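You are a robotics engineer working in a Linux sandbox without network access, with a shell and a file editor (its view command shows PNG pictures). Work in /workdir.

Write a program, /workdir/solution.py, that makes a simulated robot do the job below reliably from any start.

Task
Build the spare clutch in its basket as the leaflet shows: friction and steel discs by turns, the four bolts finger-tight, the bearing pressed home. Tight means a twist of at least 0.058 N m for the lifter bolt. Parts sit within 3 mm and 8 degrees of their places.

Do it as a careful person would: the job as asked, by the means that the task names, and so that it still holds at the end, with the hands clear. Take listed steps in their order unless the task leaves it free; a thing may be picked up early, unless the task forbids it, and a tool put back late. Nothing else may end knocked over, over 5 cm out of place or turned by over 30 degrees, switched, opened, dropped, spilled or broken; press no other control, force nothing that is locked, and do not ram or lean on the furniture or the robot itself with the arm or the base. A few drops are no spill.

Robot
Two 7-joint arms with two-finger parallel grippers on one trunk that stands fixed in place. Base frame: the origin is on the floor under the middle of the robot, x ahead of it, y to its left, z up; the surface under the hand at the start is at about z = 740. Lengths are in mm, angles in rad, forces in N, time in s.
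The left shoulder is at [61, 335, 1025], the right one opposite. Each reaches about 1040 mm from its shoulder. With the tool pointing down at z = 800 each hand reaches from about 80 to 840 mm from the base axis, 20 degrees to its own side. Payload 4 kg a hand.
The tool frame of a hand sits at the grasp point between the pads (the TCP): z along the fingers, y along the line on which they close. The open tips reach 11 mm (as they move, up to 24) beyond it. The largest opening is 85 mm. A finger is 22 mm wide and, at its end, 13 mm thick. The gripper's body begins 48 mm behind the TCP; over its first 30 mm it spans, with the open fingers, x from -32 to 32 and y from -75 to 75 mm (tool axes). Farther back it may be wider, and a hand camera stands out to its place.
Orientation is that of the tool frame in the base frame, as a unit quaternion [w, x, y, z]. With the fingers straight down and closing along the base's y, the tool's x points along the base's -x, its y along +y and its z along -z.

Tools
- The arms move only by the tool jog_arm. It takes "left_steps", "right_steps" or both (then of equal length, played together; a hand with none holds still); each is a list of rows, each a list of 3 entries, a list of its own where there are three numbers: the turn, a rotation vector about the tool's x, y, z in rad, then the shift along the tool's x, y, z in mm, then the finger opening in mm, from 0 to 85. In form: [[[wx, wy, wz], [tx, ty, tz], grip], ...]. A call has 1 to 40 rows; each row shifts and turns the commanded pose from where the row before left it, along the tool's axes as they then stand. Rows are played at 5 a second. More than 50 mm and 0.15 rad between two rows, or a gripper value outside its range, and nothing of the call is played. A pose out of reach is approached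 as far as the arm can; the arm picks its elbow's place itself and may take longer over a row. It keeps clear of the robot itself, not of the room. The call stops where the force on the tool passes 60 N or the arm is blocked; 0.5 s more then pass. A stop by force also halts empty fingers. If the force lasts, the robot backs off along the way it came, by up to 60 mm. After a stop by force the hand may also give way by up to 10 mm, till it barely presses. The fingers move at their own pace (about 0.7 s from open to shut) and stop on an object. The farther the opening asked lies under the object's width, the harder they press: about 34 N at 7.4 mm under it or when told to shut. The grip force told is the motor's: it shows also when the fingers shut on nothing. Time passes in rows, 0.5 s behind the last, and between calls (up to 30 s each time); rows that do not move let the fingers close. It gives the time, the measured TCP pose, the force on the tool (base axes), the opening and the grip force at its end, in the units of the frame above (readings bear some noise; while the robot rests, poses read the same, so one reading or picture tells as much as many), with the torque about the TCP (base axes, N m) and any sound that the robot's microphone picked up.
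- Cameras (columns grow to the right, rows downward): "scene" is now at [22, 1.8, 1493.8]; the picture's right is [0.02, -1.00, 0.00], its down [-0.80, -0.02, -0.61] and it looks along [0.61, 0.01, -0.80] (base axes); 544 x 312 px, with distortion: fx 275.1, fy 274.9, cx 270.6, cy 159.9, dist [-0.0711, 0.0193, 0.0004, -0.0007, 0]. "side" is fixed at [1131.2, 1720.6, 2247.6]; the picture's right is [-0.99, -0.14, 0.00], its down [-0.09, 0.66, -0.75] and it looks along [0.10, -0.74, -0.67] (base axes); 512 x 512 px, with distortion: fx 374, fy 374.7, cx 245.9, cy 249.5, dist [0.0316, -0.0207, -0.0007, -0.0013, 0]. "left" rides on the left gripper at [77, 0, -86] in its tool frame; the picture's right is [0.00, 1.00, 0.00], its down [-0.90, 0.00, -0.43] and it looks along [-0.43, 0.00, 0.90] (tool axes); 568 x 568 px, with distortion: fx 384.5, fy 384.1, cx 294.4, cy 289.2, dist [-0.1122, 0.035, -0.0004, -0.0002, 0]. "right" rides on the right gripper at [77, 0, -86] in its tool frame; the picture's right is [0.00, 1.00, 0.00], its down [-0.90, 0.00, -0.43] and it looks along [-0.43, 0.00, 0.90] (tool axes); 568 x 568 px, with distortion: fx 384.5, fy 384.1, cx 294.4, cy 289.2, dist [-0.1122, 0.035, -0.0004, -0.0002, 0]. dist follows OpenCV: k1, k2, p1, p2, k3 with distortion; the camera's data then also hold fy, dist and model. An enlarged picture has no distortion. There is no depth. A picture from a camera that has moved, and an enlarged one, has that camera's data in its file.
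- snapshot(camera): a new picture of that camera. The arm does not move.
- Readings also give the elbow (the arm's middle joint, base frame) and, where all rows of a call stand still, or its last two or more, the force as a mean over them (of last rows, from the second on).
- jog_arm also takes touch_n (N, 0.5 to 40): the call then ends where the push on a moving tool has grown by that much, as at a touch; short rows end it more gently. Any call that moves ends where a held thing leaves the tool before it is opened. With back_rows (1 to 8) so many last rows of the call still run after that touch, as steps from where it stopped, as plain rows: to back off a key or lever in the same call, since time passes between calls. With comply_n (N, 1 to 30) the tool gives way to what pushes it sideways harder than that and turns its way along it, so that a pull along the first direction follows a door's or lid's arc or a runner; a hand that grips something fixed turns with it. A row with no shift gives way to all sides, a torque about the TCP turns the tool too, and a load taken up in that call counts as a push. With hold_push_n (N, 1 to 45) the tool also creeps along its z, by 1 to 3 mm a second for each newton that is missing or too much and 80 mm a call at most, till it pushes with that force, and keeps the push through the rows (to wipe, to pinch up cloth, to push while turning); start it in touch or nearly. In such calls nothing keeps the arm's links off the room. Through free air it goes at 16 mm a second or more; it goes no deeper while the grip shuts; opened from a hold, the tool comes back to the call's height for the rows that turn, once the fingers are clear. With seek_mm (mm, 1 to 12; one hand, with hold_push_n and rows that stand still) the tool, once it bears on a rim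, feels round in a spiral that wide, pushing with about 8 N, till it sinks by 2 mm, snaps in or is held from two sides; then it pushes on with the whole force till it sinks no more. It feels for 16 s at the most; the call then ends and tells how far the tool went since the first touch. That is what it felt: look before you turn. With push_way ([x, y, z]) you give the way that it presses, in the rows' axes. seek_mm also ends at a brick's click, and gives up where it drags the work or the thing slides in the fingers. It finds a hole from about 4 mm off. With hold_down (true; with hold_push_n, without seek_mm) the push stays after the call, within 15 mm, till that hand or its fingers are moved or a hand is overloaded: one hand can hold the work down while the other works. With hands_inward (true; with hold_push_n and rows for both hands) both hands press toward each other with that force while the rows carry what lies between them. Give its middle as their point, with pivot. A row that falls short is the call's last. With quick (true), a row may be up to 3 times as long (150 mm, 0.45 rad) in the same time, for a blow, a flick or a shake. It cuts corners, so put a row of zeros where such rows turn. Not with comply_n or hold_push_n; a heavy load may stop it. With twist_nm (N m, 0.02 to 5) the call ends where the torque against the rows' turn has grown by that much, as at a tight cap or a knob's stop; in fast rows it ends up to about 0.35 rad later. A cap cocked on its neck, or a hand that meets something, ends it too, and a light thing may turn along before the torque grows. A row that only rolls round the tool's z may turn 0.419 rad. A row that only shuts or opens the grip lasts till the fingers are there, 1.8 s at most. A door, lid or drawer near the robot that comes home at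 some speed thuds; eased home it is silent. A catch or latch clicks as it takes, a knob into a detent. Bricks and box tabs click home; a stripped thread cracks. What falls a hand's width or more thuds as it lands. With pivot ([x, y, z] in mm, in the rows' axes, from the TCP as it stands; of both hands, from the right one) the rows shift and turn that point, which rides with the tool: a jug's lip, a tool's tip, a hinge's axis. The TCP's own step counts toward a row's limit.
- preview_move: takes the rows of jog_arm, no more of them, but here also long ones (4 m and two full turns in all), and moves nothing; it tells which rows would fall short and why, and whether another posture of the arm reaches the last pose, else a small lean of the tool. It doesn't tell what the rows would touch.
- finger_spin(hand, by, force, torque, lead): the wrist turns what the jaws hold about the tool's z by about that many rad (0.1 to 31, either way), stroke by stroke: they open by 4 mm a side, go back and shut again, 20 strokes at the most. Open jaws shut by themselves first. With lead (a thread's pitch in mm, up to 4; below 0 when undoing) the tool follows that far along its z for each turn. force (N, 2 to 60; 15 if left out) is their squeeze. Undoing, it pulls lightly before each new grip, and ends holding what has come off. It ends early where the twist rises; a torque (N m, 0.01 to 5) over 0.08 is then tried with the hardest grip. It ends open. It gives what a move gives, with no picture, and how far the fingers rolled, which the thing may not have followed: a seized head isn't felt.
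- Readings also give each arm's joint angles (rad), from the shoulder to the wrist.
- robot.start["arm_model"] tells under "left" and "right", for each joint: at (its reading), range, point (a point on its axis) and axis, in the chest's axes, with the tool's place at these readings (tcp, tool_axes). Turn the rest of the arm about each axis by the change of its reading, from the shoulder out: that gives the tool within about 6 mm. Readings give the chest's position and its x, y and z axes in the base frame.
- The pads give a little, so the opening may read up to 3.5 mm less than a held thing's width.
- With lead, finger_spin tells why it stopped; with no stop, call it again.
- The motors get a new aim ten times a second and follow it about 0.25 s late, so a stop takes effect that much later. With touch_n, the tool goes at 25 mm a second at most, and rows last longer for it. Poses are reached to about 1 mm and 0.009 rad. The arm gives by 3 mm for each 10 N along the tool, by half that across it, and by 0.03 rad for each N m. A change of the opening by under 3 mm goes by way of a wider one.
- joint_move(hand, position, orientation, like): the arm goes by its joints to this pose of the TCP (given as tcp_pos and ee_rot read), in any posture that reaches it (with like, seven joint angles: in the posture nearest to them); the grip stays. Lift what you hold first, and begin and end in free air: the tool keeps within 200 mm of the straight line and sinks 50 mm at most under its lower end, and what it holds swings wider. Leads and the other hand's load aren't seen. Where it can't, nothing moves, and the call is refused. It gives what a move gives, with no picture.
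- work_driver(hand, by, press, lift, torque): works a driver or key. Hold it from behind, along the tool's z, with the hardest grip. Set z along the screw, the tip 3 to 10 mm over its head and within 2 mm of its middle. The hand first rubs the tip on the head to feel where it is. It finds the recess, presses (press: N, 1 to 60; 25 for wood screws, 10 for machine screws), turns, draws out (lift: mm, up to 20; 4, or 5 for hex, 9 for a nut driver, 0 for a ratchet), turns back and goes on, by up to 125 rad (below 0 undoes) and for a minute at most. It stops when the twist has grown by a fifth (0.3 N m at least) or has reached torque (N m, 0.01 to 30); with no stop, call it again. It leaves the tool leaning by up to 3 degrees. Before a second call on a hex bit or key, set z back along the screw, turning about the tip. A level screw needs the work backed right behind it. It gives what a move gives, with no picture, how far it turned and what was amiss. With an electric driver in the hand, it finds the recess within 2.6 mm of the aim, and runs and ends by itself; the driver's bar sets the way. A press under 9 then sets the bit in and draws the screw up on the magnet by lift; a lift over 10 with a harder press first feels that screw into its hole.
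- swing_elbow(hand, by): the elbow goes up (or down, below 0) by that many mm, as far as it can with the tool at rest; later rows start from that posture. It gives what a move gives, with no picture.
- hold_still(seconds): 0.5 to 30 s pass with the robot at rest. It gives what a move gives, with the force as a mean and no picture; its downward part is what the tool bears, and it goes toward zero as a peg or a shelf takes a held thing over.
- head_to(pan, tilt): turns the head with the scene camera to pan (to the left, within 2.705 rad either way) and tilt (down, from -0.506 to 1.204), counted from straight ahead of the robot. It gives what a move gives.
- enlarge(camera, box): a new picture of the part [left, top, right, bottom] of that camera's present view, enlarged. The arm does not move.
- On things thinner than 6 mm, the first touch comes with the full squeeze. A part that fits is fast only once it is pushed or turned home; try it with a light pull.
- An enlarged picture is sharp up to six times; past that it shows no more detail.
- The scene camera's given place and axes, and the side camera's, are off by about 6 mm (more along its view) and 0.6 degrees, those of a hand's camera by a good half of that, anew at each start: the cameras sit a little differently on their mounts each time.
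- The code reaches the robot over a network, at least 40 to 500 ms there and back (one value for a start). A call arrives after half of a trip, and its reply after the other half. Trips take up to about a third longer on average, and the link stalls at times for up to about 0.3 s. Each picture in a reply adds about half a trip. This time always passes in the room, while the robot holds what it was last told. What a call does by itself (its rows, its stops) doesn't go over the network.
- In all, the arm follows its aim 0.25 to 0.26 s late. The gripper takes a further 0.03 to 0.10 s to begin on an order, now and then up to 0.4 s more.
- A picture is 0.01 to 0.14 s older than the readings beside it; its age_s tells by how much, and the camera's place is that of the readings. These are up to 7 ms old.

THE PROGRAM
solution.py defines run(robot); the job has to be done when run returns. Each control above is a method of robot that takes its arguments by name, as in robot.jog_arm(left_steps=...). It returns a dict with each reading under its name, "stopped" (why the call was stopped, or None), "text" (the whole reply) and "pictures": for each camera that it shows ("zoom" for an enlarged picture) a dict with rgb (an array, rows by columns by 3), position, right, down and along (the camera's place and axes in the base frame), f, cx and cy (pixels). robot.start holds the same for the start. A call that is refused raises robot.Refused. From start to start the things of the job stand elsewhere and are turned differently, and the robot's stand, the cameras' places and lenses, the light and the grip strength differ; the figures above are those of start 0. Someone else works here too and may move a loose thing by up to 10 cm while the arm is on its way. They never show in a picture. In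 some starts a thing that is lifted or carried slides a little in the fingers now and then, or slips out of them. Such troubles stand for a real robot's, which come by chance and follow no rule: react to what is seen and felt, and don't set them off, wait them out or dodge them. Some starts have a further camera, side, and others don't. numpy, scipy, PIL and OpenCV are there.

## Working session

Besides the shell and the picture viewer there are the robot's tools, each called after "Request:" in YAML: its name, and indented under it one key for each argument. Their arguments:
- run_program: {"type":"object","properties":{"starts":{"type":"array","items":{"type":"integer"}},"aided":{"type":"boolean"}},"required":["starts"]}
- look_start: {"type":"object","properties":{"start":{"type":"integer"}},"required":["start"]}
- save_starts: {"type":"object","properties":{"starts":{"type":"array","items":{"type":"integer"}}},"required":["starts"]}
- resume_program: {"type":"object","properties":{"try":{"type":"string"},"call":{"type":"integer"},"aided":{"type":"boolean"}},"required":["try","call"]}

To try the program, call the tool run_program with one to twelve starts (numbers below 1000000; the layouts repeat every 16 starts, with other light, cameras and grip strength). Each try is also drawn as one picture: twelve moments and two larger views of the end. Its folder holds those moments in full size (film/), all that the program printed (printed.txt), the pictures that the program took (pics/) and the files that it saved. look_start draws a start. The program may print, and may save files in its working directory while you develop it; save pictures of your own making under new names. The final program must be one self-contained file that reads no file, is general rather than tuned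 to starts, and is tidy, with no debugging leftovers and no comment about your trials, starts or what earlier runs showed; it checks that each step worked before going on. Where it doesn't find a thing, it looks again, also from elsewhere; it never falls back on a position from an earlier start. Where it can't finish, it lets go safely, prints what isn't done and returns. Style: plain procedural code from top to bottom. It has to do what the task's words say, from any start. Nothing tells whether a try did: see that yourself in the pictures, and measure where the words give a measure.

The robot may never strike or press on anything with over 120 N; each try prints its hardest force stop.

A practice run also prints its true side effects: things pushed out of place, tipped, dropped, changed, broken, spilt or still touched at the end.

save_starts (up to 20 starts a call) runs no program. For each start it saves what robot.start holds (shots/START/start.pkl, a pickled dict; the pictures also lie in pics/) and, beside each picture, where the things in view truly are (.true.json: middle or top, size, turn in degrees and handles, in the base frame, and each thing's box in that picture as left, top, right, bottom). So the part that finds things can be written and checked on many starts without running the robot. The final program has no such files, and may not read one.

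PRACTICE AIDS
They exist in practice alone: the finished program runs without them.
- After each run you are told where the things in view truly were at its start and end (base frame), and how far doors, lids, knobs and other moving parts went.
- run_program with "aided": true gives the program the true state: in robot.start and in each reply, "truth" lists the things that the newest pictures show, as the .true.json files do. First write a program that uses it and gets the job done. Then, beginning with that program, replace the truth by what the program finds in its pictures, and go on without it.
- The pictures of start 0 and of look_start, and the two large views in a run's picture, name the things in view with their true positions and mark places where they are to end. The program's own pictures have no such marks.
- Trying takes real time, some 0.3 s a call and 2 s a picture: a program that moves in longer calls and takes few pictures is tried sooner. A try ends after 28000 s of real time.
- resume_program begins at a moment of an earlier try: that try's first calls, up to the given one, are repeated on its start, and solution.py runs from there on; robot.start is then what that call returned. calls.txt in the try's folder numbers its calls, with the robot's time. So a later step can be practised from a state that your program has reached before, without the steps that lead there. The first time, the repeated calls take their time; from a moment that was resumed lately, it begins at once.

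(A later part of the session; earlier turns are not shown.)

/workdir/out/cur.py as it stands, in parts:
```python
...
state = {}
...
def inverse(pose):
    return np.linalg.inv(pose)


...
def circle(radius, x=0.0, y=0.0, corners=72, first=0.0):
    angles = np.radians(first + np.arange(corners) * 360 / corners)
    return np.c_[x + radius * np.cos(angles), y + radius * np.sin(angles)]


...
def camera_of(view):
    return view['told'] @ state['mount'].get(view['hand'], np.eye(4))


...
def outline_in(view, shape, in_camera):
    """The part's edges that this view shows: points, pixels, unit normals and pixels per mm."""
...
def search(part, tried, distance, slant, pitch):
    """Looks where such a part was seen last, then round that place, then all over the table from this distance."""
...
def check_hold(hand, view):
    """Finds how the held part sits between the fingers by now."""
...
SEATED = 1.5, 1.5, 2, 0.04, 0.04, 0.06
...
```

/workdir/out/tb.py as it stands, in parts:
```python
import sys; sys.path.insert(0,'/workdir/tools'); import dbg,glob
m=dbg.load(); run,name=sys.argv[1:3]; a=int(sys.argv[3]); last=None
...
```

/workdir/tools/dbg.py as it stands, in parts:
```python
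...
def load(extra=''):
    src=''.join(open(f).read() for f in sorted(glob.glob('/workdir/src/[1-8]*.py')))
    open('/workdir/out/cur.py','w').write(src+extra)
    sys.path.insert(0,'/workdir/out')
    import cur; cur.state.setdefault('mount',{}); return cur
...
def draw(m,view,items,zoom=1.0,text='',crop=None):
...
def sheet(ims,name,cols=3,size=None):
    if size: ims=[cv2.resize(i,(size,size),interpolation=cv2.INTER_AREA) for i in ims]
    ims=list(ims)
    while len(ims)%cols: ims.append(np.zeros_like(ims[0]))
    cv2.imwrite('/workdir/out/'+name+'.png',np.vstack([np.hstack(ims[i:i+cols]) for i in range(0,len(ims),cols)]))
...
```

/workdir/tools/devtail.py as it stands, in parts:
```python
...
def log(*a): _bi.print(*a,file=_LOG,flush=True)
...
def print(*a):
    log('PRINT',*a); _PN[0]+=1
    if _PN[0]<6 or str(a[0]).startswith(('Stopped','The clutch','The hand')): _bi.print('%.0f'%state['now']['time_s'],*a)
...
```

View /workdir/out/a.png

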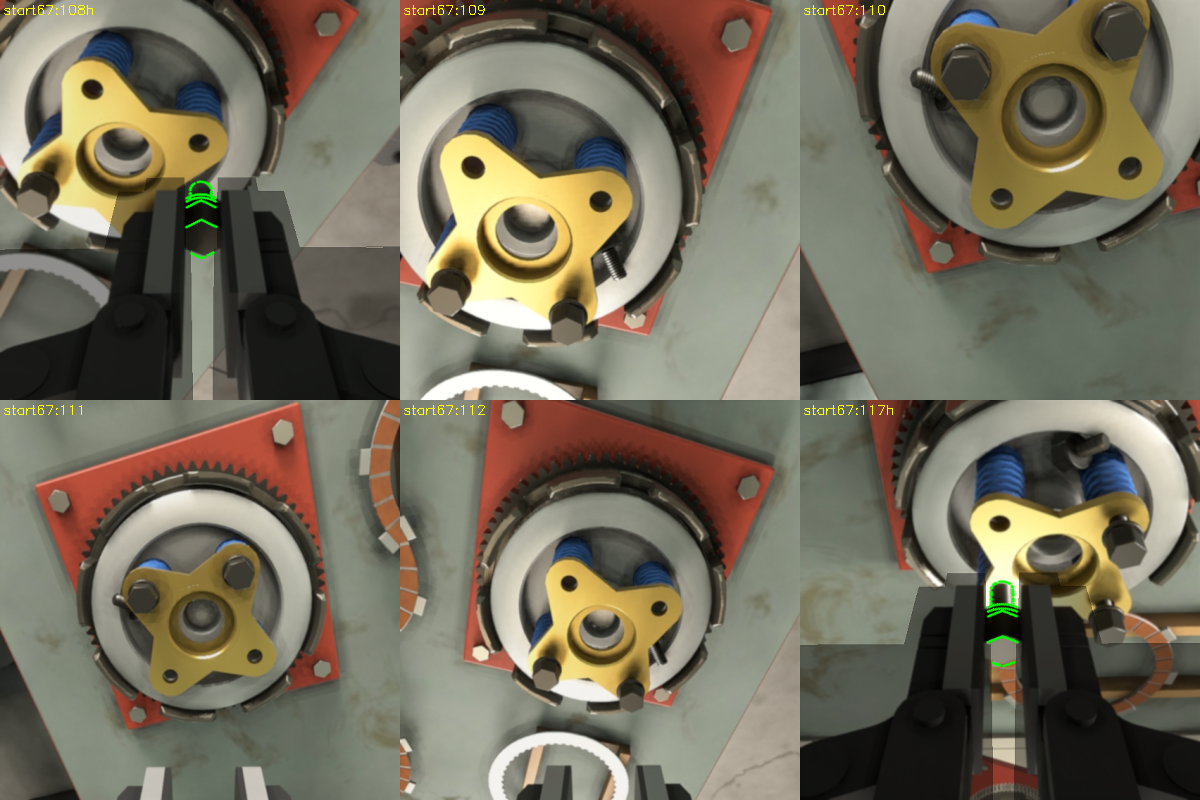

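```bash
cd /workdir; cat > out/ch.py <<'E'
import re,glob,sys
rows=[]
for f in sorted(glob.glob('/workdir/runs/0[12][0-9]_start*/log.txt')):
    run=f.split('/')[-2]
    if int(run[:3])<18: continue
    L=open(f).read().split('\n'); cur=None
    for i,l in enumerate(L):
        if l.startswith('== call'): cur=l.split()[-1]
        mm=re.search(r'pic v(\d+)',l)
        if mm: n=int(mm[1])
        if 'check_hold ->' in l and cur==sys.argv[1]:
            fits=re.findall(r'\[([^\[\]]+)\](\d\.\d\d)',l); T=re.search(r'T\[\[([^\]]+)\] z\[([\d.]+)',l)
            z=float(re.search(r'-> \(\S+ \S+ (\S+)',l)[1]); z0=float(re.search(r'\(\S+ \S+ (\S+)',L[i-1])[1])
            nxt=[x for x in L[i:i+12] if ' jog ' in x or 'line_up' in x]
            rows.append((run,n,fits,T,z,z0))
print(len(rows))
for run,n,fits,T,z,z0 in rows:
    if len(fits)>2: print(run,n,' | '.join('%s %s'%(' '.join(a.split()),b) for a,b in (fits[0],fits[-1])),'T',T and T[1],'dz est %.1f nominal %.1f'%((z-float(T[2]),z0-float(T[2])) if T else (0,0)))
E
python out/ch.py BOLT | cut -c1-170 | grep -v start64
```

```text
163
018_start15 80 -0.5 -0.3 -0.8 0.4 -0.3 0.2 0.56 | -1.9 -0.2 0.8 1.6 -0.7 0.6 0.72 T 1.4 0.8 dz est -1.6 nominal -0.8
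018_start8 97 -0.2 -0.1 -0.2 -0.5 0.1 0.3 0.54 | -1. -0. 0.8 -1.7 -1.3 0.9 0.63 T  1. -1. dz est -1.0 nominal -0.4
019_start32 133 -0.3 -0.6 -0.3 0.1 -0.3 0. 0.60 | -0.3 -0.4 -0.4 0.3 -1.3 -0.1 0.55 T 1.7 0.3 dz est -0.5 nominal -0.8
019_start32 142 0.1 -0.3 0.6 -0.1 -1.3 0. 0.63 | -0. -0.4 0.2 -0.2 -0.4 0.1 0.60 T  0.9 -0.1 dz est -0.5 nominal 0.1
019_start32 151 0.3 -0.3 1. 0.1 1.3 0.1 0.56 | 0.3 -0.3 1. 0. 1.4 0.3 0.58 T  1.8 -0.9 dz est -0.4 nominal 0.6
019_start32 152 -0.2 0. -0.1 -0.1 0.8 0.2 0.57 | -1.3 0. 1. -0.3 3.7 0.2 0.65 T  1.  -1.7 dz est -0.3 nominal -0.5
019_start32 186 -0.3 -0.4 -0.2 0. -0.9 -0.2 0.89 | -0.3 -0.4 -0.2 0.2 -0.2 -0.1 0.62 T -0.1 -0.9 dz est 0.7 nominal 0.8
019_start33 296 -0.2 -0.1 0.3 -0.1 -0.7 0.1 0.68 | -0.2 -0.1 -0.1 0.1 -0.1 -0. 0.50 T -0.8  0.6 dz est -0.2 nominal 0.0
019_start33 305 -0.1 -0.1 0.3 0.6 0.5 -0.6 0.62 | -0. -0.3 0.2 0.1 -0.1 -0.2 0.52 T 0.6 1.3 dz est -0.2 nominal 0.0
019_start34 144 -0.2 0. -0.5 0.1 -0.5 0.1 0.68 | -0.2 -0.1 -0.7 -0. 0.2 -0.1 0.46 T -1.2  0.3 dz est -1.0 nominal -0.9
019_start34 154 -0.6 0.4 -1. -0. -0.2 -0.5 0.58 | -0.5 0.5 -1. 0. -0.1 -0.4 0.61 T -2.1 -0.7 dz est 0.4 nominal 0.6
019_start34 159 0.5 -0.3 1.4 0.1 -0.2 -0.1 0.63 | 0.4 -0.2 1.4 0.2 -0.4 -0.3 0.61 T  0.8 -1.1 dz est -0.6 nominal 0.7
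019_start34 171 0.1 -0.2 0.7 0.1 -0.1 0.1 0.72 | 0.1 -0.2 0.4 0.2 -0.3 -0. 0.58 T -2.1 -0.5 dz est -1.0 nominal -0.3
019_start34 201 -0. -0.1 0.5 0. 1.5 0. 0.50 | -0.8 -0. 4.1 0.1 -5.9 0.6 0.71 T -4.8 -0.8 dz est 1.1 nominal 2.4
019_start34 202 -0.2 -0.3 0. 0.2 -0.1 0.1 0.66 | -0.2 -0.3 0. 0.2 -0.1 0.2 0.65 T -4.5 -0.4 dz est -0.6 nominal -0.7
019_start34 207 0.6 -0. 1.6 -0.2 -0.2 -0.1 0.63 | 0.6 0.1 1.3 -0. 0.4 0. 0.51 T -1.   0.1 dz est -0.8 nominal 0.8
019_start35 144 -0.1 -0.2 0.1 0.6 -0.4 -0.2 0.81 | -0.2 -0.2 -0.2 0.5 0.4 -0. 0.50 T -1.  -1.7 dz est 0.0 nominal 0.1
019_start35 212 -0.2 0.3 0.1 -0. -1.1 0.1 0.69 | -0. 0.1 -0.1 -0.1 -0.2 -0.1 0.51 T -0.9 -1.3 dz est -0.5 nominal -0.4
019_start38 289 -0. -0. 0.5 0.1 0.4 0.1 0.71 | -0. -0. 0.2 -0. 0.2 -0. 0.48 T -0.5 -0.7 dz est -1.7 nominal -1.2
019_start40 147 0.4 0. 1. 0. 0.1 -0.1 0.54 | -0. -0. 1.7 0.8 -3.4 -2.9 0.63 T -1.2  1.3 dz est -0.9 nominal 0.0
019_start40 148 -0.2 -0.2 -0.5 0. -0.4 0.3 0.57 | -0.3 0.1 -0.2 -1.4 -3. 3.1 0.77 T -1.3  1.  dz est -0.6 nominal -1.1
019_start40 216 -0.3 0.1 0.3 -0. 0.1 0.3 0.55 | -2.3 0.1 2.7 -0.2 -2.8 1.1 0.68 T  2.5 -0.2 dz est 1.0 nominal -0.4
019_start41 125 0.3 0.3 0.9 -0.2 -0.5 -0. 0.57 | -0.4 0.2 1.7 -0.9 1.6 -1.6 0.59 T  0.5 -1.7 dz est -0.3 nominal 0.5
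019_start41 126 -0.1 0.8 0.1 -0.2 0.2 -0.9 0.64 | 0. 0.3 0.1 -0.1 -0. -0.3 0.58 T  0.7 -2.6 dz est -0.4 nominal -0.4
019_start41 147 0.1 0.3 0.6 0.1 -0. 0.2 0.52 | 0.5 0.2 2.4 0.9 6.1 0.3 0.63 T -0.8  0.2 dz est 0.6 nominal 1.1
019_start41 148 -0.1 0.1 0.1 0.1 0.1 -0.3 0.57 | -1.2 0.1 1.1 0.3 -1.7 -0. 0.59 T -0.5  0.5 dz est 0.8 nominal 0.7
019_start41 157 -0. 0.5 0.1 -0.3 -0.4 0.1 0.58 | -0.1 0.5 -0.2 -0.4 0.3 -0.1 0.51 T  1.1 -1.1 dz est -0.1 nominal 0.1
019_start42 234 -0.2 0.2 0. -0.1 -1.1 0.1 0.68 | -0.2 0.2 -0.5 -0.2 -0.3 -0. 0.56 T -1.6  0.3 dz est 0.1 nominal 0.1
019_start42 251 -0.1 -0.2 0.4 -0.1 -1.3 0.1 0.74 | -0.1 -0.1 0. 0. -0.5 -0. 0.57 T -0.7 -0.2 dz est -0.2 nominal 0.2
019_start42 272 0.5 0.7 1.4 -0.2 0.1 1.4 0.59 | 0.6 0.6 1.4 -0.2 0.2 1.6 0.57 T -1.6  1.2 dz est 0.2 nominal 1.1
019_start43 135 -0.2 0.1 -0.3 -0.1 -0.5 0. 0.68 | -0.2 0.1 -0.3 -0.3 -0.4 -0. 0.61 T -0.7  0.9 dz est -0.2 nominal -0.5
019_start43 144 -0.3 0.1 0.2 -0.4 -0.6 -0.1 0.73 | -0.2 0. -0.1 -0.4 -0.5 0. 0.63 T 0.1 0.7 dz est 0.1 nominal 0.4
019_start45 291 -0.3 -0.2 -0.2 0.1 -0.6 0.1 0.69 | -0.3 -0.2 -0.5 0.1 -0. -0. 0.59 T  0.5 -0.1 dz est -0.4 nominal -0.7
019_start45 359 -0.1 0. -0.2 -0.1 -0.3 -0.1 0.55 | -0.4 0.1 1. -0.4 -1.7 0.2 0.68 T  1.  -0.3 dz est -1.4 nominal -0.4
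022_start52 93 -0.2 0.4 0.1 -0.5 -1. 0. 0.58 | -0.2 0.4 -0.4 -0.4 -0.2 0. 0.59 T 1.  0.2 dz est 1.3 nominal 0.9
022_start52 94 -0.1 -0.4 -0.1 0.1 -0. -0.1 0.59 | -0. -0.4 -0.2 0.4 0.1 0.1 0.59 T 0.6 0.3 dz est 0.9 nominal 1.0
022_start52 95 0.1 -0.4 0.2 -0. -0.2 -0.1 0.65 | -0. -0.3 0.1 0. 0.3 -0. 0.56 T 0.6 0.1 dz est 0.7 nominal 0.9
022_start52 100 -0.3 -0.3 -0.1 0.3 -1.2 -0.1 0.69 | -0.3 -0.3 -0.8 0.3 -0.2 0. 0.55 T  0.7 -0.5 dz est 1.0 nominal 0.9
022_start52 114 -0.3 0. -0.8 0.1 0.2 0.2 0.58 | -0.3 -0. -0.7 0. 0.3 0.2 0.47 T  0.9 -0.6 dz est 0.9 nominal 1.2
022_start52 115 -0.1 -0. -0. -0. 0.2 -0.1 0.65 | -0.2 0.1 -0.5 0.1 0.4 -0.3 0.56 T  0.4 -0.3 dz est 1.3 nominal 1.3
022_start52 120 0.2 0.1 0.6 -0.1 -0.3 -0. 0.62 | 0.2 0.2 0.5 0.1 -0.1 -0. 0.61 T 0.7 0.4 dz est 1.5 nominal 2.1
022_start53 85 -0. -0.1 0.5 0.1 -1. 0.1 0.77 | -0.1 -0.1 -0.1 0.2 0.1 0. 0.50 T -1.4 -0.2 dz est -0.4 nominal 0.1
022_start53 90 -0.6 0.1 -0.8 0.4 0.8 -0.1 0.66 | -0.4 -0.2 -0.7 -0.1 -0.1 -0.1 0.49 T -1.1 -1.3 dz est 1.3 nominal 0.5
022_start53 95 0. -0.1 0.6 -0.4 -0.9 0.1 0.75 | 0. 0.1 0.1 -0. 0. -0.1 0.50 T -0.6 -0.2 dz est 0.6 nominal 1.2
022_start53 100 -0.2 0.8 0.1 -0.8 -0.5 -0. 0.72 | 0.1 0.2 0.1 0. -0.1 -0.1 0.41 T -1.1 -0.2 dz est 0.3 nominal 0.3
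022_start54 98 -0.1 -0.3 0.5 0.2 -0.4 -0.1 0.77 | 0. -0.3 0.2 0.2 -0.5 -0. 0.60 T 1.2 0.6 dz est -0.3 nominal 0.2
022_start54 112 0.1 0. 0.5 0.2 0.8 -0.1 0.64 | 0.2 -0.5 0.4 0.3 -0. -0.1 0.46 T 0.6 0.4 dz est -1.1 nominal -0.6
022_start55 89 -0.4 -0.1 -0.6 -0.4 -0.6 -0. 0.68 | -0.5 -0. -0.7 0. -0.1 -0. 0.54 T -0.4 -0.9 dz est 0.1 nominal -0.5
022_start55 94 -0.3 0.2 0. -0.1 -0.7 0.1 0.73 | -0.3 0.2 -0.3 -0.1 -0.1 -0.1 0.53 T -1.3 -0.7 dz est -1.2 nominal -1.2
022_start55 99 -0.3 -0.2 -0.2 -0. -0.7 -0. 0.73 | -0.3 -0.1 -0.5 0.1 -0.5 -0. 0.61 T -0.6 -0.9 dz est -0.4 nominal -0.6
022_start55 104 0.2 -0.6 1.1 -0. -0.3 0.1 0.70 | 0.3 -0.5 0.5 0.2 0.1 0. 0.48 T -1.3 -0.6 dz est -0.1 nominal 1.0
022_start56 104 -0.3 -0.1 -0.6 0.1 -0. -0. 0.63 | -0.2 0.1 -0.5 0. -0.4 -0.1 0.45 T -0.7 -0.4 dz est 1.6 nominal 1.0
022_start56 109 -0.2 -0. 0.1 0.2 -0.8 -0.1 0.70 | -0.1 -0. -0.1 0.1 -0.8 -0.1 0.60 T -0.4  0.2 dz est 0.5 nominal 0.6
022_start56 114 -0.1 0.1 0.1 -0.2 -0.8 0.1 0.67 | 0.1 -0. 0.1 0. 0.2 -0.1 0.49 T -0.9 -0.7 dz est 0.3 nominal 0.5
022_start56 119 -0.1 -0.2 -0.3 0.1 0.1 -0.1 0.61 | -0.3 0. -0.5 -0.1 -0. 0. 0.45 T -0.5 -0.7 dz est 0.7 nominal 0.5
022_start57 85 -0.4 -0. -0.2 0. -0.5 -0.2 0.74 | -0.3 -0. -0.5 0. -0.5 -0. 0.55 T -0.  -0.1 dz est 0.4 nominal 0.2
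022_start57 90 -0.2 -0. -0.5 0.6 -0.4 -0. 0.59 | -0.3 -0.2 -0.8 0.2 -0. 0.1 0.58 T  0.5 -1.2 dz est 1.4 nominal 0.9
022_start57 95 -0.4 0.1 -0.2 -0.3 0.8 0.2 0.66 | -0.3 0.1 -0.3 -0.1 -0.1 -0.1 0.47 T  0.4 -1.  dz est 0.3 nominal 0.0
022_start57 108 -0.1 -0. 0.5 0.1 -0. -0.1 0.56 | -0. -0. 0.6 0.2 -0.2 -0.3 0.60 T  1.8 -0.9 dz est 2.0 nominal 2.5
022_start57 109 0.2 -0.1 0.4 0. -0.5 0.1 0.46 | -1.6 -0. 2.1 -0. 3.8 0.6 0.58 T 0.4 0.4 dz est 0.1 nominal 1.3
022_start58 89 -0.5 0.3 -0.1 -0.2 -0.7 0.2 0.79 | -0.3 0.3 -0.6 -0.2 -0.8 -0. 0.61 T 0.5 0.7 dz est 0.5 nominal 0.3
022_start58 94 -0.1 0.1 0.4 0.3 -1.5 -0.2 0.73 | -0.2 0.1 -0. 0.2 -0.5 -0. 0.62 T -0.2  0.7 dz est 0.0 nominal 0.3
022_start58 99 -0.1 0.2 0.2 0.2 -0.9 -0.1 0.69 | -0.2 0.1 -0.1 -0. -0.3 -0. 0.53 T 0.5 1.3 dz est 0.6 nominal 0.8
022_start58 104 0.1 -0.1 0.7 0. -0.2 -0. 0.73 | 0. -0.1 0.7 -0. -0.1 -0. 0.72 T -0.3  0.9 dz est 0.5 nominal 1.0
022_start59 89 -0.1 -0.2 -0.2 0.4 0. 0.1 0.60 | -0.3 -0.3 -0.4 0.4 -0.7 -0. 0.51 T -0.1  0.8 dz est 0.6 nominal 0.4
022_start59 94 -0.1 0.1 0.3 0.1 -0.3 -0. 0.47 | -1.3 0.4 1.7 -1.7 -1.8 0.6 0.65 T -1.   0.2 dz est -1.1 nominal 0.5
022_start59 99 -0.3 0.5 -0.1 -0.2 -0.4 0.1 0.61 | -0.3 0.5 -0.7 -0.2 0.1 0. 0.55 T  0.3 -0.  dz est 0.0 nominal -0.1
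022_start59 104 0.1 0.2 1.1 -0.1 -0.2 0.1 0.65 | 0.2 0.2 0.9 0.1 -1. 0. 0.58 T 0.3 0.6 dz est 0.3 nominal 1.4
022_start60 85 0.1 0.3 0.9 0.3 -0.6 0. 0.72 | 0.1 0.2 0.4 0. 0.2 -0. 0.55 T  1. -0. dz est -0.8 nominal 0.1
022_start60 90 -0.5 -0. -0.2 0. -0. -0. 0.77 | -0.3 -0. -0.4 -0. -0.3 0. 0.64 T 0.3 0.7 dz est 0.3 nominal 0.1
022_start60 112 -0.5 -0.1 -1.1 -0. -0.4 0.6 0.53 | -0.5 0.2 -0.8 -0. 0.5 -0.6 0.65 T -0.1 -0.6 dz est -0.1 nominal 0.3
022_start60 130 -0.6 0.3 -1.4 0. 1.1 -0.1 0.59 | -0.5 0.2 -1.3 0. 1. -0.2 0.57 T  1.8 -1.3 dz est 0.5 nominal 1.2
022_start60 131 -0.1 0.4 0.4 0. 0. -0.6 0.61 | -0. 0.4 0.3 0. -0. -0.5 0.44 T  1.1 -1.5 dz est -0.9 nominal -0.8
022_start60 136 -0.3 -0.3 -0.3 0.5 -1.3 -0.1 0.77 | -0.4 -0.3 -0.7 0.5 -0.1 -0.1 0.58 T  0.3 -0.2 dz est -0.6 nominal -0.8
022_start61 85 -0.1 -0.3 0.5 0.4 -0.2 0. 0.77 | -0. -0.3 0.2 0.5 -0.3 -0.1 0.60 T  0.5 -1.  dz est 0.2 nominal 0.7
022_start61 90 -0.1 -0.1 0.3 -0.4 -1. -0.1 0.73 | -0.2 0. -0.3 0. -0.1 -0. 0.55 T  0.4 -0.6 dz est 0.6 nominal 0.9
022_start61 95 -0.2 -0.3 0.5 0.2 -0.1 -0.2 0.73 | -0. -0.2 -0.1 0.1 0. -0. 0.53 T  0.6 -1.3 dz est 0.0 nominal 0.5
022_start61 100 -0.2 -0.2 0.2 -0. -1.2 -0. 0.73 | -0.2 -0.2 -0.2 0.2 -0.4 0. 0.53 T -0.2 -0.6 dz est -0.1 nominal 0.1
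022_start63 85 -0.3 0.3 -0. -0.6 -0.5 0.1 0.55 | -0.6 0.5 1.2 0.1 -2.1 0.4 0.61 T  0.3 -0.5 dz est 0.6 nominal 0.1
022_start63 86 -0. 0. -0.1 0.3 -0.2 0. 0.57 | -0.1 0.1 0.6 0.2 -1. 0.1 0.61 T  0.2 -0.7 dz est 0.1 nominal 0.7
022_start63 87 0.3 -0.2 1.2 0.1 -0.7 0.1 0.69 | 0.2 -0.2 0.7 -0.1 0.4 -0.1 0.59 T  0.7 -0.6 dz est -0.9 nominal 0.2
022_start63 92 -0.1 0.2 0.3 0.1 -0.8 -0. 0.59 | -0.1 0.1 -0.1 -0.1 -0.1 -0. 0.49 T  0.6 -0.6 dz est -0.3 nominal 0.0
022_start63 113 -0.6 0.2 -1.7 -0. -0.5 -0.4 0.37 | -1.7 0.1 -2.4 -0.4 2.1 -0.7 0.53 T -1.1  0.1 dz est 1.0 nominal 2.6
022_start63 118 -0.1 0. 0.1 0.2 0.3 0. 0.58 | -2.2 0.4 3.1 1.7 2.4 -0. 0.67 T  0.8 -2.9 dz est -2.7 nominal 0.3
023_start102 76 -0. 0.4 0.4 -0.1 -1.1 -0.2 0.69 | -0.1 0.3 -0. -0.5 -0.2 -0. 0.61 T -1.2 -0.3 dz est -0.8 nominal -0.4
023_start102 85 -0.3 0. -0.1 0.2 -0.3 -0. 0.64 | -0.4 -0.1 -0.5 0.3 -0.3 0. 0.58 T -0.4 -0.9 dz est 0.3 nominal 0.2
023_start102 94 -0.3 -0. 0.1 0.2 -0.6 -0. 0.67 | -0.2 -0.1 -0.2 0.1 -0.9 -0.2 0.53 T -0.4  0.3 dz est -0.1 nominal 0.0
023_start102 103 -0.2 0.2 0.4 0.1 0.1 -0. 0.77 | -0.1 0.1 0.1 -0. 0.2 -0. 0.60 T -0.8 -0.3 dz est -0.9 nominal -0.6
023_start67 86 -0.2 0.2 -0.1 0. -0.8 -0.1 0.69 | -0.2 0.1 -0.2 -0.1 -0.8 -0. 0.56 T 0.2 1.2 dz est 0.6 nominal 0.6
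023_start67 95 -0.1 -0.2 0.3 0.3 -0.8 -0.2 0.60 | -0.2 -0.3 -0.2 0.1 0.2 -0. 0.51 T -0.1  0.3 dz est 0.9 nominal 1.2
023_start67 108 -0. 0.3 0.2 0.3 0.6 -0. 0.51 | -2. 0.3 2.6 0.9 -0.5 -1.9 0.69 T -1.1  3.1 dz est -2.1 nominal 0.5
023_start67 117 0. 0. 0.4 0.6 0.3 -0.1 0.57 | -0.8 0.1 1.4 1. -1.8 -1.4 0.63 T 0.2 0.9 dz est 0.2 nominal 0.6
023_start70 81 -0.4 -0.1 -0.5 -0.2 -0.5 -0.1 0.70 | -0.4 0. -0.7 -0. -0.1 -0. 0.53 T -0.4 -0.4 dz est -0.4 nominal -1.0
023_start70 94 -0.1 -0.6 -0. 0.8 -0.5 -0.1 0.62 | -0.1 -0.7 -0. 0.7 -0.4 0. 0.52 T -0.7  0.6 dz est 1.0 nominal 1.0
023_start70 103 -0.2 -0.3 0.2 0.5 -0.9 -0. 0.73 | -0.2 -0.3 -0.3 0.3 -0.1 -0. 0.58 T -0.9  0.5 dz est -0.3 nominal -0.1
023_start70 112 -0.2 0.1 0.1 -0.3 -0.7 -0.1 0.62 | -0.2 0.1 -0.2 -0.5 -0.2 -0. 0.56 T -0.4  0.4 dz est 0.8 nominal 0.9
023_start74 69 0.1 0.1 0.8 0.1 -1.3 -0.1 0.74 | 0. 0.1 0.4 0.2 -0.7 -0.1 0.60 T -0.7  0.9 dz est -0.6 nominal 0.2
023_start74 78 0.3 -0.2 1.2 0.1 -0.8 0.1 0.66 | 0.3 -0.1 0.6 0.3 -0. 0. 0.50 T -1.1  0.1 dz est -2.0 nominal -0.9
023_start74 87 -0.1 0.1 0.2 0.3 -0.6 -0. 0.66 | -0.1 0. -0.2 0.1 -0.2 -0.1 0.54 T -1.4  0.3 dz est 0.0 nominal 0.2
023_start74 100 -0.5 0.3 -1.2 -0. -0.1 -0.6 0.54 | -0.5 0.3 -1.2 -0. 0. -0.5 0.56 T -0.1  0.8 dz est -0.2 nominal 0.4
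023_start76 84 -0.1 -0.1 0.5 -0.2 -0.3 -0. 0.77 | -0. -0. -0. 0.1 -0.1 -0. 0.60 T  0.7 -0.1 dz est 0.0 nominal 0.4
023_start76 97 -0.3 -0.4 -0.1 0.3 0. -0. 0.74 | -0.1 -0.4 -0. 0.4 -0.9 -0. 0.48 T 1.2 0.5 dz est -0.4 nominal -0.5
023_start76 110 -0.4 0. -0.2 0. -1.4 -0. 0.76 | -0.4 -0. -0.6 0.1 -0.8 -0. 0.54 T  0.2 -0.6 dz est 0.4 nominal 0.1
023_start78 72 -0.3 -0.3 0.1 0.2 -0.4 0. 0.69 | -0.2 -0.3 -0.3 0.3 -0.2 -0. 0.57 T -1.3  1.7 dz est -0.1 nominal 0.0
023_start78 77 -0.4 -0.1 -0.2 -0. -0.9 -0.1 0.73 | -0.4 -0. -0.5 0. -0.9 -0. 0.54 T -0.9  0.3 dz est 0.7 nominal 0.4
023_start78 82 -0.2 0.3 0.1 -0.6 -1.3 0.2 0.74 | -0.3 0.3 -0.3 -0.6 -0.2 0. 0.52 T -1.4  0.4 dz est -0.8 nominal -0.8
023_start78 87 -0.1 0.2 0.3 0.1 0.5 0. 0.57 | -0.7 0.4 1.5 -1. -1.5 0.2 0.71 T -0.3 -0.1 dz est -1.1 nominal 0.5
023_start86 68 -0.2 0.1 0.1 -0.6 -1.3 0.1 0.67 | -0.3 0.2 -0.6 -0.4 0. -0. 0.53 T -1.3 -0.5 dz est 1.1 nominal 1.3
023_start86 73 -0. 0. 0.1 0.1 -0.4 -0.1 0.64 | -0.1 0.1 -0. 0.2 0. 0.1 0.54 T -0.6 -0.1 dz est 0.4 nominal 0.6
023_start86 78 -0.2 0.1 0.5 0. -0.4 -0.1 0.76 | -0.1 0. 0.1 -0.2 -0.4 -0. 0.59 T -1.1  0.7 dz est -0.1 nominal 0.3
023_start86 99 0.1 0.2 1. -0. -0.4 0.3 0.65 | 0.2 0.2 0.9 -0. -0.7 0.3 0.60 T -0.7  0.8 dz est 0.9 nominal 1.1
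023_start88 77 -0.1 0.1 0.1 0.1 -0. -0.1 0.55 | -0.3 0.2 -0.1 0.4 -1.3 -0.1 0.66 T -0.9  0.4 dz est 1.0 nominal 0.8
023_start88 86 -0.6 0.3 -1.3 0.1 -0.5 -0.8 0.55 | -2.7 0.3 -0.1 0.6 5.9 -0.5 0.75 T  0.2 -1.6 dz est -1.4 nominal 1.1
023_start88 87 -0.5 0.3 -0.9 0.1 -0.5 -0.2 0.76 | -0.3 0.1 -0.7 -0. -0.3 -0.7 0.58 T -0.7 -1.2 dz est -1.5 nominal -1.1
```

```bash
cd /workdir; cat > out/ch2.py <<'E'
import sys; sys.path.insert(0,'/workdir/tools'); import dbg,numpy as np,cv2
m=dbg.load(); ims=[]
for a in sys.argv[1:]:
    run,n=a.split(':'); v=dbg.V(m,run,int(n)); h=v['hand']; H=m.state['held'][h]; P0=v['tool']@H['in hand']
    m.check_hold(h,v); P1=v['tool']@H['in hand']
    ims.append([dbg.draw(m,dict(v,clear=v['clear']*0+1),[(H['part']['shape'],P0)],4,a[4:],300),None,None])
    # plain crop
    P,uv,nn,sc=m.outline_in(v,H['part']['shape'],m.inverse(m.camera_of(v))@P0); c=(uv.min(0)+uv.max(0))/2; r=(uv.max(0)-uv.min(0)).max()*0.62
    out=[]
    for Q in (None,P0,P1):
        im=np.clip((np.clip(v['image']-25,0,255)/255)**0.6*255,0,255).astype(np.uint8)[:,:,::-1]; k=150/r
        M=np.array([[k,0,150-c[0]*k],[0,k,150-c[1]*k]]); im=cv2.warpAffine(im,M,(300,300),flags=cv2.INTER_CUBIC)
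        if Q is not None:
            for u in m.outline_in(v,H['part']['shape'],m.inverse(m.camera_of(v))@Q)[1]@M[:,:2].T+M[:,2]: cv2.circle(im,(int(u[0]*16),int(u[1]*16)),14,(0,255,0),-1,cv2.LINE_AA,4)
        cv2.putText(im,a[4:],(3,14),0,0.45,(0,255,255),1); out.append(im)
    ims[-1]=out
dbg.sheet([i[k] for k in range(3) for i in ims],'a',len(ims))
E
OMP_NUM_THREADS=1 python out/ch2.py 023_start67:108 022_start63:118 019_start40:216 023_start64:68 023_start78:87
```

```text
(no output)
```

View /workdir/out/a.png

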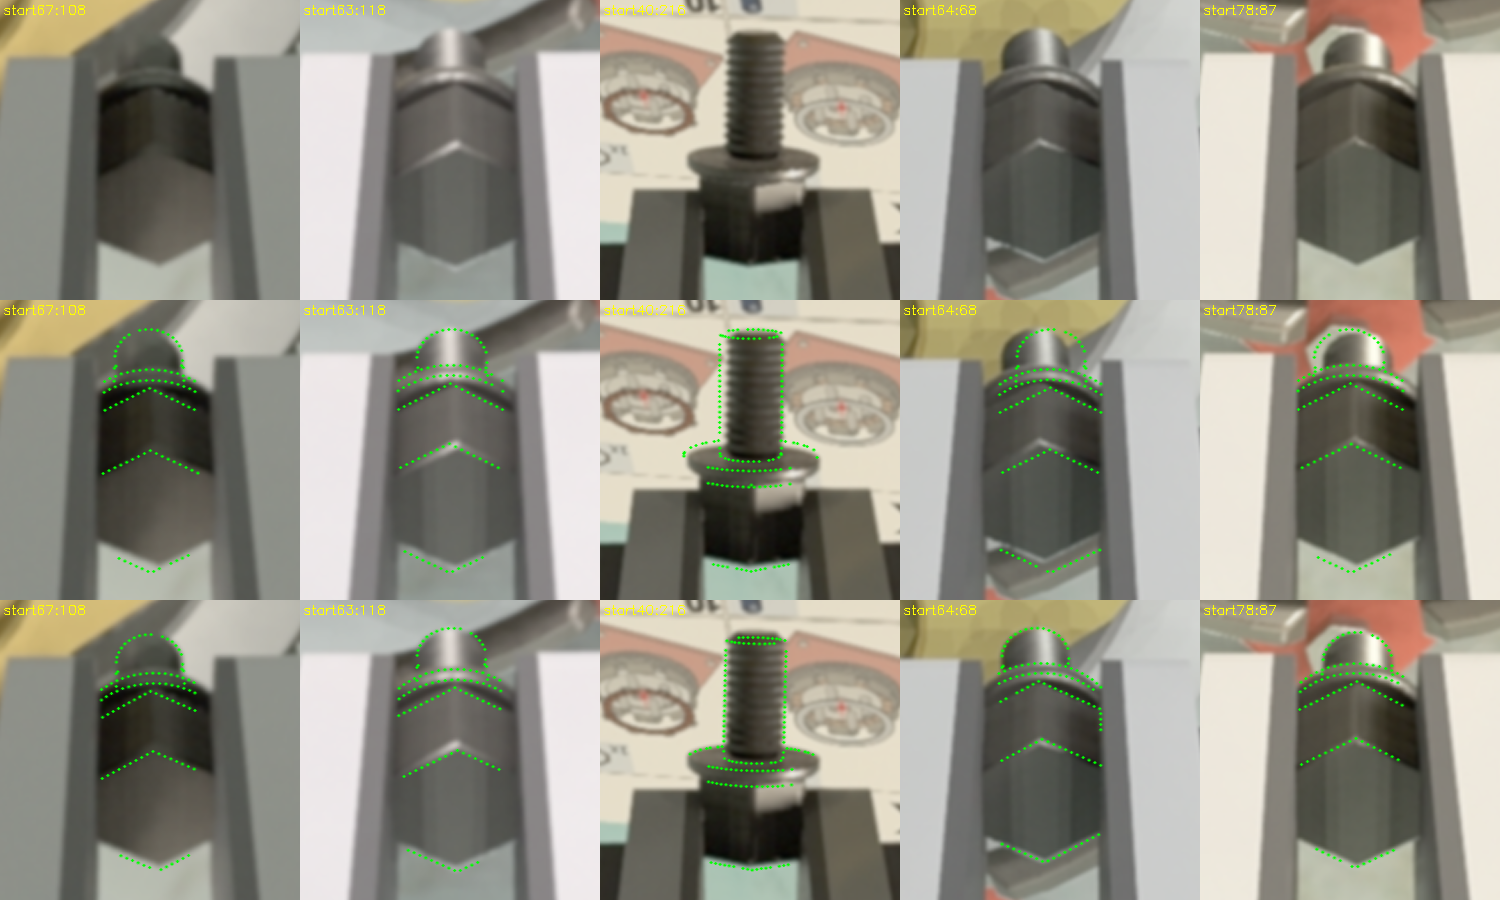

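```bash
cd /workdir; cat > out/pr.py <<'E'
import re,glob,sys
import numpy as np
res={}
for f in sorted(glob.glob('/workdir/runs/0[12][0-9]_start*/log.txt')):
    run=f.split('/')[-2]
    if int(run[:3])<18 or run.endswith('start64'): continue
    L=open(f).read().split('\n'); cur=None
    for i,l in enumerate(L):
        if l.startswith('== call'): cur=l.split()[-1]
        if 'line_up ->' in l and cur==sys.argv[1]:
            g=np.array(re.search(r'\((\S+) (\S+) (\S+)',l).groups(),float); seq=[]; end='retry'
            for j in range(i+1,min(i+60,len(L))):
                x=L[j]
                if 'line_up' in x or 'TROUBLE' in x: break
                if ' jog ' in x and end=='retry':
                    w=re.search(r' w[\d.]+/(\d+)',x); p=np.array(re.search(r'\((\S+) (\S+) (\S+)',x).groups(),float)
                    if int(w[1])<5: end='let go'
                    else: seq.append((round(p[2]-g[2],1),round(np.hypot(*(p-g)[:2]),1),'seek' if 'EXTRA' in L[j+1] else 'T' if 'STOP' in x else ''))
                if 'seated ->' in x: end='NOT SEATED' if 'None' in x else 'seated'; break
            res.setdefault(end,[]).append((run[4:],seq[:3]))
for k,v in res.items():
    print(k,len(v))
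    if k=='seated': print(np.sort([s[-1][0] for _,s in v if s])); print([x for x in v if len(x[1])>1])
    else: print(v)
E
python out/pr.py BOLT | sed 's/np.float64//g'
```

```text
let go 34
[('start1', [((0.9), (0.5), '')]), ('start1', [((0.3), (0.2), 'T')]), ('start1', [((0.4), (0.6), 'T')]), ('start1', [((-0.5), (0.5), '')]), ('start10', [((0.5), (0.6), '')]), ('start10', [((0.3), (0.4), 'T')]), ('start10', [((1.0), (0.2), 'T')]), ('start12', [((0.4), (0.6), 'T')]), ('start12', [((1.3), (0.2), 'T')]), ('start12', [((0.7), (0.2), 'T')]), ('start15', [((0.8), (0.1), 'T')]), ('start15', [((7.0), (0.2), 'T'), ((0.0), (1.3), 'seek')]), ('start15', [((0.0), (0.7), 'T')]), ('start15', [((-0.1), (1.0), '')]), ('start2', [((0.6), (0.4), 'T')]), ('start2', [((0.3), (0.6), '')]), ('start2', [((0.0), (0.1), 'T')]), ('start2', [((-0.4), (0.8), '')]), ('start3', [((-0.1), (0.4), '')]), ('start3', [((0.7), (0.2), 'T')]), ('start3', [((1.5), (0.4), 'T')]), ('start4', [((0.4), (0.2), 'T')]), ('start4', [((0.6), (0.3), '')]), ('start4', [((-1.1), (1.1), '')]), ('start5', [((1.1), (1.1), 'T')]), ('start5', [((0.0), (0.1), 'T')]), ('start5', [((1.1), (0.8), 'T')]), ('start5', [((1.2), (0.4), 'T')]), ('start6', [((0.7), (0.3), '')]), ('start6', [((0.3), (0.2), 'T')]), ('start8', [((1.2), (0.1), '')]), ('start8', [((6.8), (0.5), 'T'), ((-0.6), (0.7), 'seek')]), ('start8', [((2.1), (0.9), 'T')]), ('start88', [((1.4), (1.1), '')])]
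seated 94
[-3.3 -2.5 -2.2 -1.9 -1.2 -1.1 -1.1 -1.  -0.8 -0.8 -0.7 -0.6 -0.5 -0.5
 -0.5 -0.5 -0.4 -0.4 -0.4 -0.4 -0.4 -0.3 -0.2 -0.2 -0.2 -0.2 -0.1 -0.1
 -0.1  0.   0.   0.1  0.1  0.1  0.1  0.1  0.1  0.2  0.2  0.2  0.3  0.3
  0.3  0.3  0.3  0.4  0.4  0.4  0.4  0.4  0.5  0.5  0.5  0.5  0.5  0.5
  0.6  0.6  0.6  0.6  0.6  0.6  0.6  0.6  0.6  0.7  0.7  0.7  0.8  0.8
  0.8  0.8  0.9  0.9  0.9  0.9  1.   1.   1.   1.1  1.1  1.1  1.1  1.1
  1.3  1.3  1.3  1.3  1.3  1.3  1.5  1.5  1.9  3.3]
[('start34', [((6.8), (0.1), 'T'), ((-2.5), (3.4), 'seek')]), ('start40', [((7.9), (0.6), 'T'), ((0.3), (4.0), 'seek')]), ('start41', [((6.8), (0.1), 'T'), ((-0.6), (3.4), 'seek')]), ('start42', [((4.7), (0.4), 'T'), ((-2.2), (1.3), 'seek')]), ('start59', [((5.3), (0.7), 'T'), ((-1.1), (4.2), 'seek')]), ('start74', [((5.5), (0.8), 'T'), ((-0.1), (3.2), 'seek')]), ('start78', [((6.1), (1.1), 'T'), ((0.2), (2.9), 'seek')]), ('start78', [((4.8), (0.8), 'T'), ((-1.9), (2.8), 'seek')])]
NOT SEATED 1
[('start67', [((3.7), (0.2), 'T')])]
```

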